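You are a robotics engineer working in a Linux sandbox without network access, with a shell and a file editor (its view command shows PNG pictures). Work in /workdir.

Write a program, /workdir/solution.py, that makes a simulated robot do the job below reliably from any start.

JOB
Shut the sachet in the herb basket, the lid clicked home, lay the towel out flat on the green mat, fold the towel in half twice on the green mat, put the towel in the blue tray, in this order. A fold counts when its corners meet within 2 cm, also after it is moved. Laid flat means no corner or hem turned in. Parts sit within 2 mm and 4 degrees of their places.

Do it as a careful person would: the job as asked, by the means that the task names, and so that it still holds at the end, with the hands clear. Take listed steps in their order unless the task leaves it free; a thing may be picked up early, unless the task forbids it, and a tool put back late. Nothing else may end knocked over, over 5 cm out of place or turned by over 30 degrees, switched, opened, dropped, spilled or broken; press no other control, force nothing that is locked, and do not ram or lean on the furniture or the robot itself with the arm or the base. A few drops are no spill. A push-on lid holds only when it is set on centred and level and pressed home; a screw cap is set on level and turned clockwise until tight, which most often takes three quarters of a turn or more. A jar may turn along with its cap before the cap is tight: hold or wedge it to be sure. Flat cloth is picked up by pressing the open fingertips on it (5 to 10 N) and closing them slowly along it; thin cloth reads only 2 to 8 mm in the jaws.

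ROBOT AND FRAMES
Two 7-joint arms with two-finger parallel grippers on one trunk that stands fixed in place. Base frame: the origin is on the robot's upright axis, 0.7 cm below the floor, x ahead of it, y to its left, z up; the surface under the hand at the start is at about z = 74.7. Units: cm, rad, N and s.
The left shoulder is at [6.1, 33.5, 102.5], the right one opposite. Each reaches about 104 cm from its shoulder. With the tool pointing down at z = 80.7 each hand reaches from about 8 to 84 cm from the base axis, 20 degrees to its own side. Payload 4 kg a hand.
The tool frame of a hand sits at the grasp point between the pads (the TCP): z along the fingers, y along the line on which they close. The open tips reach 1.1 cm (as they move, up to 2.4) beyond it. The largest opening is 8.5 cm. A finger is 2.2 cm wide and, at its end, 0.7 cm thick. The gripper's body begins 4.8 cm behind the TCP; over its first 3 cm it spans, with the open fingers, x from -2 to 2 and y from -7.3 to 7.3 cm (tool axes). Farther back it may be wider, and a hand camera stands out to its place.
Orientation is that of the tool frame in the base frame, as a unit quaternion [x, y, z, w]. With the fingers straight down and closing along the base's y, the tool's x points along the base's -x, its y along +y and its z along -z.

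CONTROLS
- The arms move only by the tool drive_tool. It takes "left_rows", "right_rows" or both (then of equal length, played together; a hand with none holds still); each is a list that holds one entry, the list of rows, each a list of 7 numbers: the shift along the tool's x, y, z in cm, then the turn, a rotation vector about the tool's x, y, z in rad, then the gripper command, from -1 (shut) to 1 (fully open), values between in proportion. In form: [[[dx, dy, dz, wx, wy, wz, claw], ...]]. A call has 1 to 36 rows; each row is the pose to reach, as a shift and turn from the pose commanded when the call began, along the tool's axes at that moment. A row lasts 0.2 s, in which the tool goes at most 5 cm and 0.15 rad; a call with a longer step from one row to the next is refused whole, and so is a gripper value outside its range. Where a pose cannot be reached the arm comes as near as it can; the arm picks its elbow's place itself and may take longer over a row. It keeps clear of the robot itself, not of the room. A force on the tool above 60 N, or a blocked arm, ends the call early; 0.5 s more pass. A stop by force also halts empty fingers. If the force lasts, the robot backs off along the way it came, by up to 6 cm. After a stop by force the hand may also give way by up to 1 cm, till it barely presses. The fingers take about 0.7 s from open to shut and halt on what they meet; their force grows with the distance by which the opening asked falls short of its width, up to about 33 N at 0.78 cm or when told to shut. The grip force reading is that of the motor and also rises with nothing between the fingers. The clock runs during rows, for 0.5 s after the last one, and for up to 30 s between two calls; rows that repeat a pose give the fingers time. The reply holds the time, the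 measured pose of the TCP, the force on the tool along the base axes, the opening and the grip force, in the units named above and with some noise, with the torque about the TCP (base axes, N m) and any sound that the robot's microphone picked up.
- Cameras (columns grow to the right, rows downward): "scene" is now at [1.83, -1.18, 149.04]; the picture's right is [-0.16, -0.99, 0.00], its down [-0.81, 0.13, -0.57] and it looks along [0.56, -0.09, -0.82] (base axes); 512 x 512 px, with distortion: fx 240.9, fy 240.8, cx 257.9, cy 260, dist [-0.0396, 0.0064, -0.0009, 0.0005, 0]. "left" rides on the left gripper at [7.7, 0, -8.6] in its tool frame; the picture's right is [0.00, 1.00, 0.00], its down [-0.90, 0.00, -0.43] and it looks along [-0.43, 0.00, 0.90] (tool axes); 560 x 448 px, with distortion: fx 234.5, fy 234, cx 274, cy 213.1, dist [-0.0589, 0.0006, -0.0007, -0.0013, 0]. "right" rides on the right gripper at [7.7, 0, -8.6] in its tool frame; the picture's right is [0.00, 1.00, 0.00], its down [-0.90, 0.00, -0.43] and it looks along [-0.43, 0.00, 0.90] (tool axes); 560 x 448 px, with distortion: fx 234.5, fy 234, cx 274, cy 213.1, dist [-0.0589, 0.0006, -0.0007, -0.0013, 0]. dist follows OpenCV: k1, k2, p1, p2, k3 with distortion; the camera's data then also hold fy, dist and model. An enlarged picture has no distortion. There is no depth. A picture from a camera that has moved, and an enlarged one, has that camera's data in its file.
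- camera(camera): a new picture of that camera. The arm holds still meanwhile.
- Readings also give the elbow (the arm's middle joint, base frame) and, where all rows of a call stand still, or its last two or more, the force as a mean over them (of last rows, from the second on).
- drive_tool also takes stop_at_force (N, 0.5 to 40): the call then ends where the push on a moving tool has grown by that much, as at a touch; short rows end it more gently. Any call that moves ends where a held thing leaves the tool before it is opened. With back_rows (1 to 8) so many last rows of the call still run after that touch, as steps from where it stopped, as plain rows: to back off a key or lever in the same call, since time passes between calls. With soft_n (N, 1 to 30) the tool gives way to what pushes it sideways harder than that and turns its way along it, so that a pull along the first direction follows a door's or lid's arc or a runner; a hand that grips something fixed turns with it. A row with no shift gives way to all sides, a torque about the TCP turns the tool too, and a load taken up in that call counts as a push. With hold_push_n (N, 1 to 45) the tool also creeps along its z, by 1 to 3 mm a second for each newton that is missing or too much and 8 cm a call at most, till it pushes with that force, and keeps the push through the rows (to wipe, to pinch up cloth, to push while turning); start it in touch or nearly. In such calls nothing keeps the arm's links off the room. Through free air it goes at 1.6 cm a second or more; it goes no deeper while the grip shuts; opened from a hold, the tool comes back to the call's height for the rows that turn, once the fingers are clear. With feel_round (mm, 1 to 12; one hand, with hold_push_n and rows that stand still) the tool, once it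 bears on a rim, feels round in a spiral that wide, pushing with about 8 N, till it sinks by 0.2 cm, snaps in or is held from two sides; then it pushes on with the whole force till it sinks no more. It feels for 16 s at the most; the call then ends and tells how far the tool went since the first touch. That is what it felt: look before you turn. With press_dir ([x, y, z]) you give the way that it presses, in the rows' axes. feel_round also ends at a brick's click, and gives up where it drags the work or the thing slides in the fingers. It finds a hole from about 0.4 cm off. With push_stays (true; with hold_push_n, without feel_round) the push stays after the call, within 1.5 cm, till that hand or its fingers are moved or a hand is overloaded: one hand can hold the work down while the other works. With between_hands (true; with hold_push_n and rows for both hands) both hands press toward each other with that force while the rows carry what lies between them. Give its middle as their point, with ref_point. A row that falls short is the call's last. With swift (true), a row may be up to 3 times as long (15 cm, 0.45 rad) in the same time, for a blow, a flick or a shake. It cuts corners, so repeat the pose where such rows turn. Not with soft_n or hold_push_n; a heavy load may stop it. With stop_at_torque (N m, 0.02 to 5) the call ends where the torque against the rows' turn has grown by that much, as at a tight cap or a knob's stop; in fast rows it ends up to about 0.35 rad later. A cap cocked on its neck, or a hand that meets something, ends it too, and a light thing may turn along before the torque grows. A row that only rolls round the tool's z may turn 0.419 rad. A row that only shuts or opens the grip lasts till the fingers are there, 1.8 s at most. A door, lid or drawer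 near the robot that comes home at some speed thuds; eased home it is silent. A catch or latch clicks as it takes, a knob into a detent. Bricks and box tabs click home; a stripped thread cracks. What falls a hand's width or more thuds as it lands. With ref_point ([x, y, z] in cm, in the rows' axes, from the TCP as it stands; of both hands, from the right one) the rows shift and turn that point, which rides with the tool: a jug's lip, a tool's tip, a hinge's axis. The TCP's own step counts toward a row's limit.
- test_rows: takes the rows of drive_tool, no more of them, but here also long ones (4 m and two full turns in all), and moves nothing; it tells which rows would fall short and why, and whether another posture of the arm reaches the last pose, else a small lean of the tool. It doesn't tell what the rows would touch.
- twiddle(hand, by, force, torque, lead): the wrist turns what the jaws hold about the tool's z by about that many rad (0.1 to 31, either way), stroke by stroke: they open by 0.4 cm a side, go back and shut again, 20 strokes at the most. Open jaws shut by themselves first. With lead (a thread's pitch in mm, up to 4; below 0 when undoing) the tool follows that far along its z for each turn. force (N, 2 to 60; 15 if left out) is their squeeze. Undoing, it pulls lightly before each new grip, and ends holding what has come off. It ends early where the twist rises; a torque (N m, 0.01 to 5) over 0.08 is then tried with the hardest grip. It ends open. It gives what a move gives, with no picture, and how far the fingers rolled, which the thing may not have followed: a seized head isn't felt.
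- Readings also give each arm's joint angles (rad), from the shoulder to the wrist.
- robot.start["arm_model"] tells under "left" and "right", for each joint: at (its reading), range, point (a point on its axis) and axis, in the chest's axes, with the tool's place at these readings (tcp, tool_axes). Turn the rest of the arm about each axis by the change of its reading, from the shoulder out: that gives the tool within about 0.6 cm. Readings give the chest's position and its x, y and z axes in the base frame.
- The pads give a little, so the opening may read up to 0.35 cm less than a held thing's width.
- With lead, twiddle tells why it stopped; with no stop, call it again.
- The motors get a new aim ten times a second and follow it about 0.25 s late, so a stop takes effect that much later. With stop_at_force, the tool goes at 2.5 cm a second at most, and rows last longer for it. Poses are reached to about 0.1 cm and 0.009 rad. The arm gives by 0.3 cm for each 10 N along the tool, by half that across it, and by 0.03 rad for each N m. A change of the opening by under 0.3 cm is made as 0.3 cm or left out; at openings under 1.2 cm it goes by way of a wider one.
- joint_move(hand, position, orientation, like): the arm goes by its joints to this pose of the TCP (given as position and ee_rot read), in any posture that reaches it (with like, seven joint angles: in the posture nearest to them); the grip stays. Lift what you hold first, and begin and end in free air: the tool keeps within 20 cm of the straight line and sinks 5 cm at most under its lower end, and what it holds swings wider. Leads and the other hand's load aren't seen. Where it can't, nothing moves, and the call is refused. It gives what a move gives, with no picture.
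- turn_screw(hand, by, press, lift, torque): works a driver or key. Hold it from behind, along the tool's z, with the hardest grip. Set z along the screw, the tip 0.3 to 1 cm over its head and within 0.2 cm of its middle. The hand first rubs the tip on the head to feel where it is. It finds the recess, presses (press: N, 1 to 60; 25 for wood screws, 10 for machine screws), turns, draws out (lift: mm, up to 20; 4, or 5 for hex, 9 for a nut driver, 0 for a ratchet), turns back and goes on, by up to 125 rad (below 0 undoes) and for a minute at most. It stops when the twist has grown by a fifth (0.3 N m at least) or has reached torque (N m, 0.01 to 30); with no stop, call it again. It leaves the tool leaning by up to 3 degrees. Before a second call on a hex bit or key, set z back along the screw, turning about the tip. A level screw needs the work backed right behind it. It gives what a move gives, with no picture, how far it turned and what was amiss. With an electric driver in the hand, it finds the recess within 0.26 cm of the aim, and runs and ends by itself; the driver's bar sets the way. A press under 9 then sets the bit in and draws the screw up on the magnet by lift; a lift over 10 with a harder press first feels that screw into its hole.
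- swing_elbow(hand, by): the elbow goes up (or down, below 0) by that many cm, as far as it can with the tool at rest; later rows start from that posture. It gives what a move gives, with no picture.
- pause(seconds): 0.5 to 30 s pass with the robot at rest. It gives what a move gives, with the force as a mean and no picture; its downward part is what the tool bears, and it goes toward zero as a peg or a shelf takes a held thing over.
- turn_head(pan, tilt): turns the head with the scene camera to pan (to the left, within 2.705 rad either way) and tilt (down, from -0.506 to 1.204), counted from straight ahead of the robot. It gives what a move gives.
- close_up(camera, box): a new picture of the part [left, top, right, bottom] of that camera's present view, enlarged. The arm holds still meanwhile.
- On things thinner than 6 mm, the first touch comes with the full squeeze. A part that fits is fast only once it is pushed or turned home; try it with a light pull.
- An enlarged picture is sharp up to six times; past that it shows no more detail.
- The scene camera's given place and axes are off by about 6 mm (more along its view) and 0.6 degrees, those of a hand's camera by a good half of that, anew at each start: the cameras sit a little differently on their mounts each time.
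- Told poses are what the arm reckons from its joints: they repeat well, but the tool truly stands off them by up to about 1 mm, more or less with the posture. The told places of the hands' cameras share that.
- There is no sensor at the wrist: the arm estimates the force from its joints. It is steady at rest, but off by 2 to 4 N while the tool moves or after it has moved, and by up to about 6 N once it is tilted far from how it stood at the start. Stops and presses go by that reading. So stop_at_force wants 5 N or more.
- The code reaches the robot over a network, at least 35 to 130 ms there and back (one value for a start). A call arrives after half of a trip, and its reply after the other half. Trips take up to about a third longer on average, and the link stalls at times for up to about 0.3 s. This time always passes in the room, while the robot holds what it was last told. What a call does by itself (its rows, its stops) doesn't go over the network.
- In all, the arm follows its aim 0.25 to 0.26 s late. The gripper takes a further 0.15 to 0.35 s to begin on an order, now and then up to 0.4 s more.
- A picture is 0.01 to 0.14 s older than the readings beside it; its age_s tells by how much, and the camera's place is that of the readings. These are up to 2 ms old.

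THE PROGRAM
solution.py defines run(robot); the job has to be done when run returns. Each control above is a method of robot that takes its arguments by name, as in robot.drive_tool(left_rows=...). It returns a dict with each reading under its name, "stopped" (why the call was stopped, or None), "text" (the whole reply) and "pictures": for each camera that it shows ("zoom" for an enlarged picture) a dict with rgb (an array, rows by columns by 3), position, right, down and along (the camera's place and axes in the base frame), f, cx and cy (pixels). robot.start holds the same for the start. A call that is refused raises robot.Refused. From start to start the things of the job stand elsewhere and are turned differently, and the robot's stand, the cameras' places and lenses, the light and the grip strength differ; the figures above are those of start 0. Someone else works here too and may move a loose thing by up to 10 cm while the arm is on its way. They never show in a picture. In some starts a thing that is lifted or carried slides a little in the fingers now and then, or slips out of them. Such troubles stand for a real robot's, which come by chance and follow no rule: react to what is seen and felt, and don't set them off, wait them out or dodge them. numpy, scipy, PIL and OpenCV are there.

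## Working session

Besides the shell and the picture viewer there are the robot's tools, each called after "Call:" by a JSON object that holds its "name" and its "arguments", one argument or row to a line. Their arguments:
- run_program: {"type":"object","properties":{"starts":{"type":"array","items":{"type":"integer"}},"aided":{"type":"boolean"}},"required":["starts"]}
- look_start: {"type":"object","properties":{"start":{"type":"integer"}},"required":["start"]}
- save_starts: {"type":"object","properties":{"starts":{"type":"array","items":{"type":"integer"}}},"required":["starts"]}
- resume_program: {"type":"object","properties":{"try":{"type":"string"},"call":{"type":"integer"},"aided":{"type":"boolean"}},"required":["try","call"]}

Start 0 reads:
time: 0.0
left_position: [44.96, 9.42, 102.84]
left_ee_rot: [0.0, 1.0, 0.0, 0.0]
left_wrist_force: [0.0, 0.0, -0.4]
left_torque: [-0.02, 0.03, 0.0]
left_opening: 8.51
left_gripper_force: 0.0
left_joint angles: [0.178, 0.424, -0.552, 1.443, 0.223, 1.337, 2.4]
left_elbow: [22.92, 30.6, 141.0]
right_position: [48.64, -39.66, 106.09]
right_ee_rot: [0.0, 1.0, 0.0, 0.001]
right_wrist_force: [0.0, 0.3, 0.1]
right_torque: [-0.01, 0.07, 0.07]
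right_opening: 8.51
right_gripper_force: 0.0
right_joint angles: [0.599, 0.445, 1.169, 1.487, -0.41, 1.477, -2.571]
right_elbow: [21.91, -23.22, 140.19]
chest position: [0.0, -0.0, 102.48]
chest axes: [[1.0, 0.0, 0.0], [0.0, 1.0, 0.0], [0.0, 0.0, 1.0]]
head pan, tilt: [-0.157, 0.963]
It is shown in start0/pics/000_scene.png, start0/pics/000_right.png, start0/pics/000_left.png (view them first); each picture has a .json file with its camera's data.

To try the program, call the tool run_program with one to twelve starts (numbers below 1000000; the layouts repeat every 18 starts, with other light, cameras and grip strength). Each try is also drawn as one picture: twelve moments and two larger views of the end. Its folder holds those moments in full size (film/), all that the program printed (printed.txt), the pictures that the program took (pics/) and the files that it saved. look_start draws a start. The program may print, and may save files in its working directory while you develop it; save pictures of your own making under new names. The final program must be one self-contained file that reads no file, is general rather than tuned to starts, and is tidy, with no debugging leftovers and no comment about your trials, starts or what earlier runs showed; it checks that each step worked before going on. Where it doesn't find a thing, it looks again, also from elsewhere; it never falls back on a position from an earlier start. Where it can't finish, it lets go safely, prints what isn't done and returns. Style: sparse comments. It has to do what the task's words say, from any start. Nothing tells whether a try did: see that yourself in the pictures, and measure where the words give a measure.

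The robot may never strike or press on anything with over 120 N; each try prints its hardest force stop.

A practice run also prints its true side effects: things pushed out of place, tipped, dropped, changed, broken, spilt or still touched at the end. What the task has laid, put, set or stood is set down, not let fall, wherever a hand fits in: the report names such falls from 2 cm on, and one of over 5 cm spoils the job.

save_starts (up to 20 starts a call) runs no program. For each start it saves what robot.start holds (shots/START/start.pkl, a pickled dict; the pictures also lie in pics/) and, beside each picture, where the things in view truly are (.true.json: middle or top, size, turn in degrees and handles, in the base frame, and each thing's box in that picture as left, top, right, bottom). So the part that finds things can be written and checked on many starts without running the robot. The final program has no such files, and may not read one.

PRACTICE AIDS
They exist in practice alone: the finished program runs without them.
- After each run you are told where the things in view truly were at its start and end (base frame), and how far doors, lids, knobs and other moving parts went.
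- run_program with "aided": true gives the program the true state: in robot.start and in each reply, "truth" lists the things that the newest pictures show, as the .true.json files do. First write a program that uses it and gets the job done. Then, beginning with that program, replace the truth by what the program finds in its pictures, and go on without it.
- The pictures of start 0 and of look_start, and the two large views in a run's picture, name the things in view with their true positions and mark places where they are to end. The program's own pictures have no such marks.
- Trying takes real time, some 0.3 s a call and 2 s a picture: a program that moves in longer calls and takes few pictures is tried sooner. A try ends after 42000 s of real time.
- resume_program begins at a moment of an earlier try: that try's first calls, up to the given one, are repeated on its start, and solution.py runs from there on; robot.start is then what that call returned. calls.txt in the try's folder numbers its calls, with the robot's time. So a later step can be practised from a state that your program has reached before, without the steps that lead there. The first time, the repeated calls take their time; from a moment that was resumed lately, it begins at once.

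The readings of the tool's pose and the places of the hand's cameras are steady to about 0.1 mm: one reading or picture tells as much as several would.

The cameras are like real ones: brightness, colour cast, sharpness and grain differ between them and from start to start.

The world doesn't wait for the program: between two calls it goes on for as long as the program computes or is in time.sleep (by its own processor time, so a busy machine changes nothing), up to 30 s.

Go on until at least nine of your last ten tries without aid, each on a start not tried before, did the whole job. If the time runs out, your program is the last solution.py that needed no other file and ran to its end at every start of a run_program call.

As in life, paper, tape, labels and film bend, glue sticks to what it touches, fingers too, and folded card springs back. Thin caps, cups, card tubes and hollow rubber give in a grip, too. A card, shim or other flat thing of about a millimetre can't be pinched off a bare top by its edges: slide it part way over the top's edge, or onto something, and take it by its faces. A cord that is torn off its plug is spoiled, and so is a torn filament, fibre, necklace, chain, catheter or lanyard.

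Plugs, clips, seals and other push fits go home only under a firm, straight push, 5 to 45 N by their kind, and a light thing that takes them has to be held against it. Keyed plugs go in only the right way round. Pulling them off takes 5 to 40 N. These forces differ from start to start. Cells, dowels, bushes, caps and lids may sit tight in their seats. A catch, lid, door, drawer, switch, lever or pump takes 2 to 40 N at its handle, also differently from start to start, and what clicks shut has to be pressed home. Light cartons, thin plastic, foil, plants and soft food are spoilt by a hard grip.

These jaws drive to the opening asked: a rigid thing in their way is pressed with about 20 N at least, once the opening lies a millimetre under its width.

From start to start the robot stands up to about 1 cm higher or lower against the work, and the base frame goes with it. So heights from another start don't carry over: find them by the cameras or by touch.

```bash
cd /workdir; ls -laR . | head -50; cat start0/pics/*.json; nproc; free -g; python3 -V; pip list 2>/dev/null
```

```text
.:
total 16
drwxr-xr-x  4 agent agent 4096 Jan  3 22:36 .
drwxr-xr-x 22 root  root  4096 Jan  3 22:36 ..
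drwxr-xr-x  2 agent agent 4096 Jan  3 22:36 pics
drwxr-xr-x  3 agent agent 4096 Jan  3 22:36 start0

./pics:
total 8
drwxr-xr-x 2 agent agent 4096 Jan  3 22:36 .
drwxr-xr-x 4 agent agent 4096 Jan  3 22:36 ..

./start0:
total 12
drwxr-xr-x 3 agent agent 4096 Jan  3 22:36 .
drwxr-xr-x 4 agent agent 4096 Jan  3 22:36 ..
drwxr-xr-x 2 agent agent 4096 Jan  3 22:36 pics

./start0/pics:
total 932
drwxr-xr-x 2 agent agent   4096 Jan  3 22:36 .
drwxr-xr-x 3 agent agent   4096 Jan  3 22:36 ..
-rw-r--r-- 1 agent agent    274 Jan  1  1970 000_left.json
-rw-r--r-- 1 agent agent 277943 Jan  1  1970 000_left.png
-rw-r--r-- 1 agent agent    272 Jan  1  1970 000_right.json
-rw-r--r-- 1 agent agent 314070 Jan  1  1970 000_right.png
-rw-r--r-- 1 agent agent    275 Jan  1  1970 000_scene.json
-rw-r--r-- 1 agent agent 337568 Jan  1  1970 000_scene.png
{"position": [37.36, 9.34, 111.51], "right": [0.0005, 1.0, -0.0002], "down": [0.9032, -0.0004, 0.4293], "along": [0.4293, -0.0003, -0.9032], "f": 234.5, "cx": 274.0, "cy": 213.1, "fy": 234.0, "dist": [-0.0589, 0.0006, -0.0007, -0.0013, 0], "model": "radial", "age_s": 0.047}{"position": [40.84, -39.69, 114.69], "right": [0.0, 1.0, -0.0009], "down": [0.9024, 0.0004, 0.4308], "along": [0.4308, -0.0007, -0.9024], "f": 234.5, "cx": 274.0, "cy": 213.1, "fy": 234.0, "dist": [-0.0589, 0.0006, -0.0007, -0.0013, 0], "model": "radial", "age_s": 0.033}{"position": [1.83, -1.18, 149.04], "right": [-0.1569, -0.9876, 0.0], "down": [-0.8106, 0.1287, -0.5713], "along": [0.5642, -0.0896, -0.8208], "f": 240.9, "cx": 257.9, "cy": 260.0, "fy": 240.8, "dist": [-0.0396, 0.0064, -0.0009, 0.0005, 0], "model": "radial", "age_s": 0.029}2
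               total        used        free      shared  buff/cache   available
Mem:               3           0           3           0           0           3
Swap:              0           0           0
Python 3.13.15
```

View /workdir/start0/pics/000_scene.png

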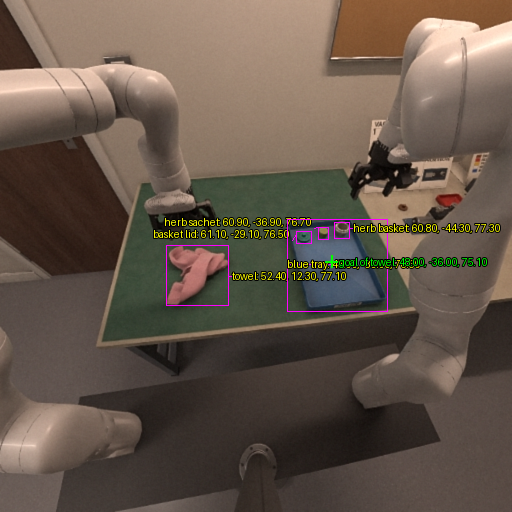

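View /workdir/start0/pics/000_left.png

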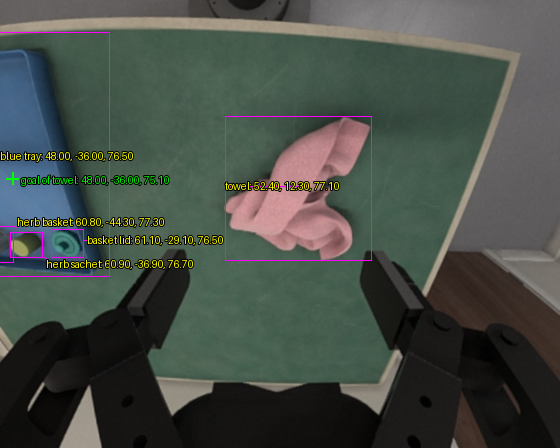

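View /workdir/start0/pics/000_right.png

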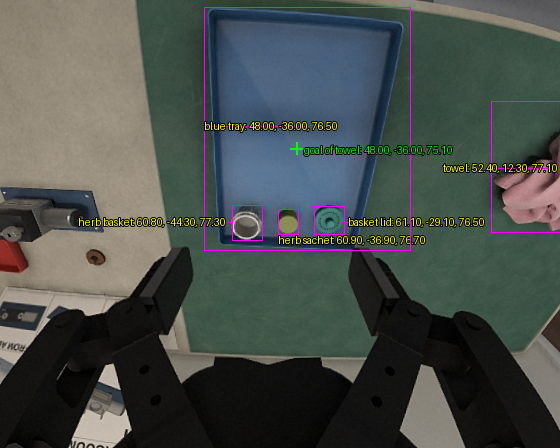

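Call:
{"name": "save_starts", "arguments": {
  "starts": [0,1,2,3,4,5,6,7,8,9,10,11,12,13,14,15,16,17,18,19]
}}

```text
shots/0: start.pkl, pics/000_scene.true.json, pics/000_right.true.json, pics/000_left.true.json
shots/1: start.pkl, pics/000_scene.true.json, pics/000_right.true.json, pics/000_left.true.json
shots/2: start.pkl, pics/000_scene.true.json, pics/000_right.true.json, pics/000_left.true.json
shots/3: start.pkl, pics/000_scene.true.json, pics/000_right.true.json, pics/000_left.true.json
shots/4: start.pkl, pics/000_scene.true.json, pics/000_right.true.json, pics/000_left.true.json
shots/5: start.pkl, pics/000_scene.true.json, pics/000_right.true.json, pics/000_left.true.json
shots/6: start.pkl, pics/000_scene.true.json, pics/000_right.true.json, pics/000_left.true.json
shots/7: start.pkl, pics/000_scene.true.json, pics/000_right.true.json, pics/000_left.true.json
shots/8: start.pkl, pics/000_scene.true.json, pics/000_right.true.json, pics/000_left.true.json
shots/9: start.pkl, pics/000_scene.true.json, pics/000_right.true.json, pics/000_left.true.json
shots/10: start.pkl, pics/000_scene.true.json, pics/000_right.true.json, pics/000_left.true.json
shots/11: start.pkl, pics/000_scene.true.json, pics/000_right.true.json, pics/000_left.true.json
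shots/12: start.pkl, pics/000_scene.true.json, pics/000_right.true.json, pics/000_left.true.json
shots/13: start.pkl, pics/000_scene.true.json, pics/000_right.true.json, pics/000_left.true.json
shots/14: start.pkl, pics/000_scene.true.json, pics/000_right.true.json, pics/000_left.true.json
shots/15: start.pkl, pics/000_scene.true.json, pics/000_right.true.json, pics/000_left.true.json
shots/16: start.pkl, pics/000_scene.true.json, pics/000_right.true.json, pics/000_left.true.json
shots/17: start.pkl, pics/000_scene.true.json, pics/000_right.true.json, pics/000_left.true.json
shots/18: start.pkl, pics/000_scene.true.json, pics/000_right.true.json, pics/000_left.true.json
shots/19: start.pkl, pics/000_scene.true.json, pics/000_right.true.json, pics/000_left.true.json
```

```bash
cd /workdir; python3 -c "
import numpy, scipy, cv2, PIL
print(numpy.__version__, scipy.__version__, cv2.__version__, PIL.__version__)
"; python3 -c "import matplotlib" ; python3 -c "import mujoco"; python3 -c "import torch"; python3 -c "import sklearn"; which gcc g++ cc; df -h /workdir
```

```text
2.3.5 1.16.1 4.12.0 12.3.0
Filesystem      Size  Used Avail Use% Mounted on
/dev/vda        252G  1.4G   80G   2% /Traceback (most recent call last):
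  File "<string>", line 1, in <module>
    import matplotlib
ModuleNotFoundError: No module named 'matplotlib'
Traceback (most recent call last):
  File "<string>", line 1, in <module>
    import torch
ModuleNotFoundError: No module named 'torch'
Traceback (most recent call last):
  File "<string>", line 1, in <module>
    import sklearn
ModuleNotFoundError: No module named 'sklearn'
which: no gcc in (/usr/local/sbin:/usr/local/bin:/usr/sbin:/usr/bin:/sbin:/bin)
which: no g++ in (/usr/local/sbin:/usr/local/bin:/usr/sbin:/usr/bin:/sbin:/bin)
which: no cc in (/usr/local/sbin:/usr/local/bin:/usr/sbin:/usr/bin:/sbin:/bin)
```

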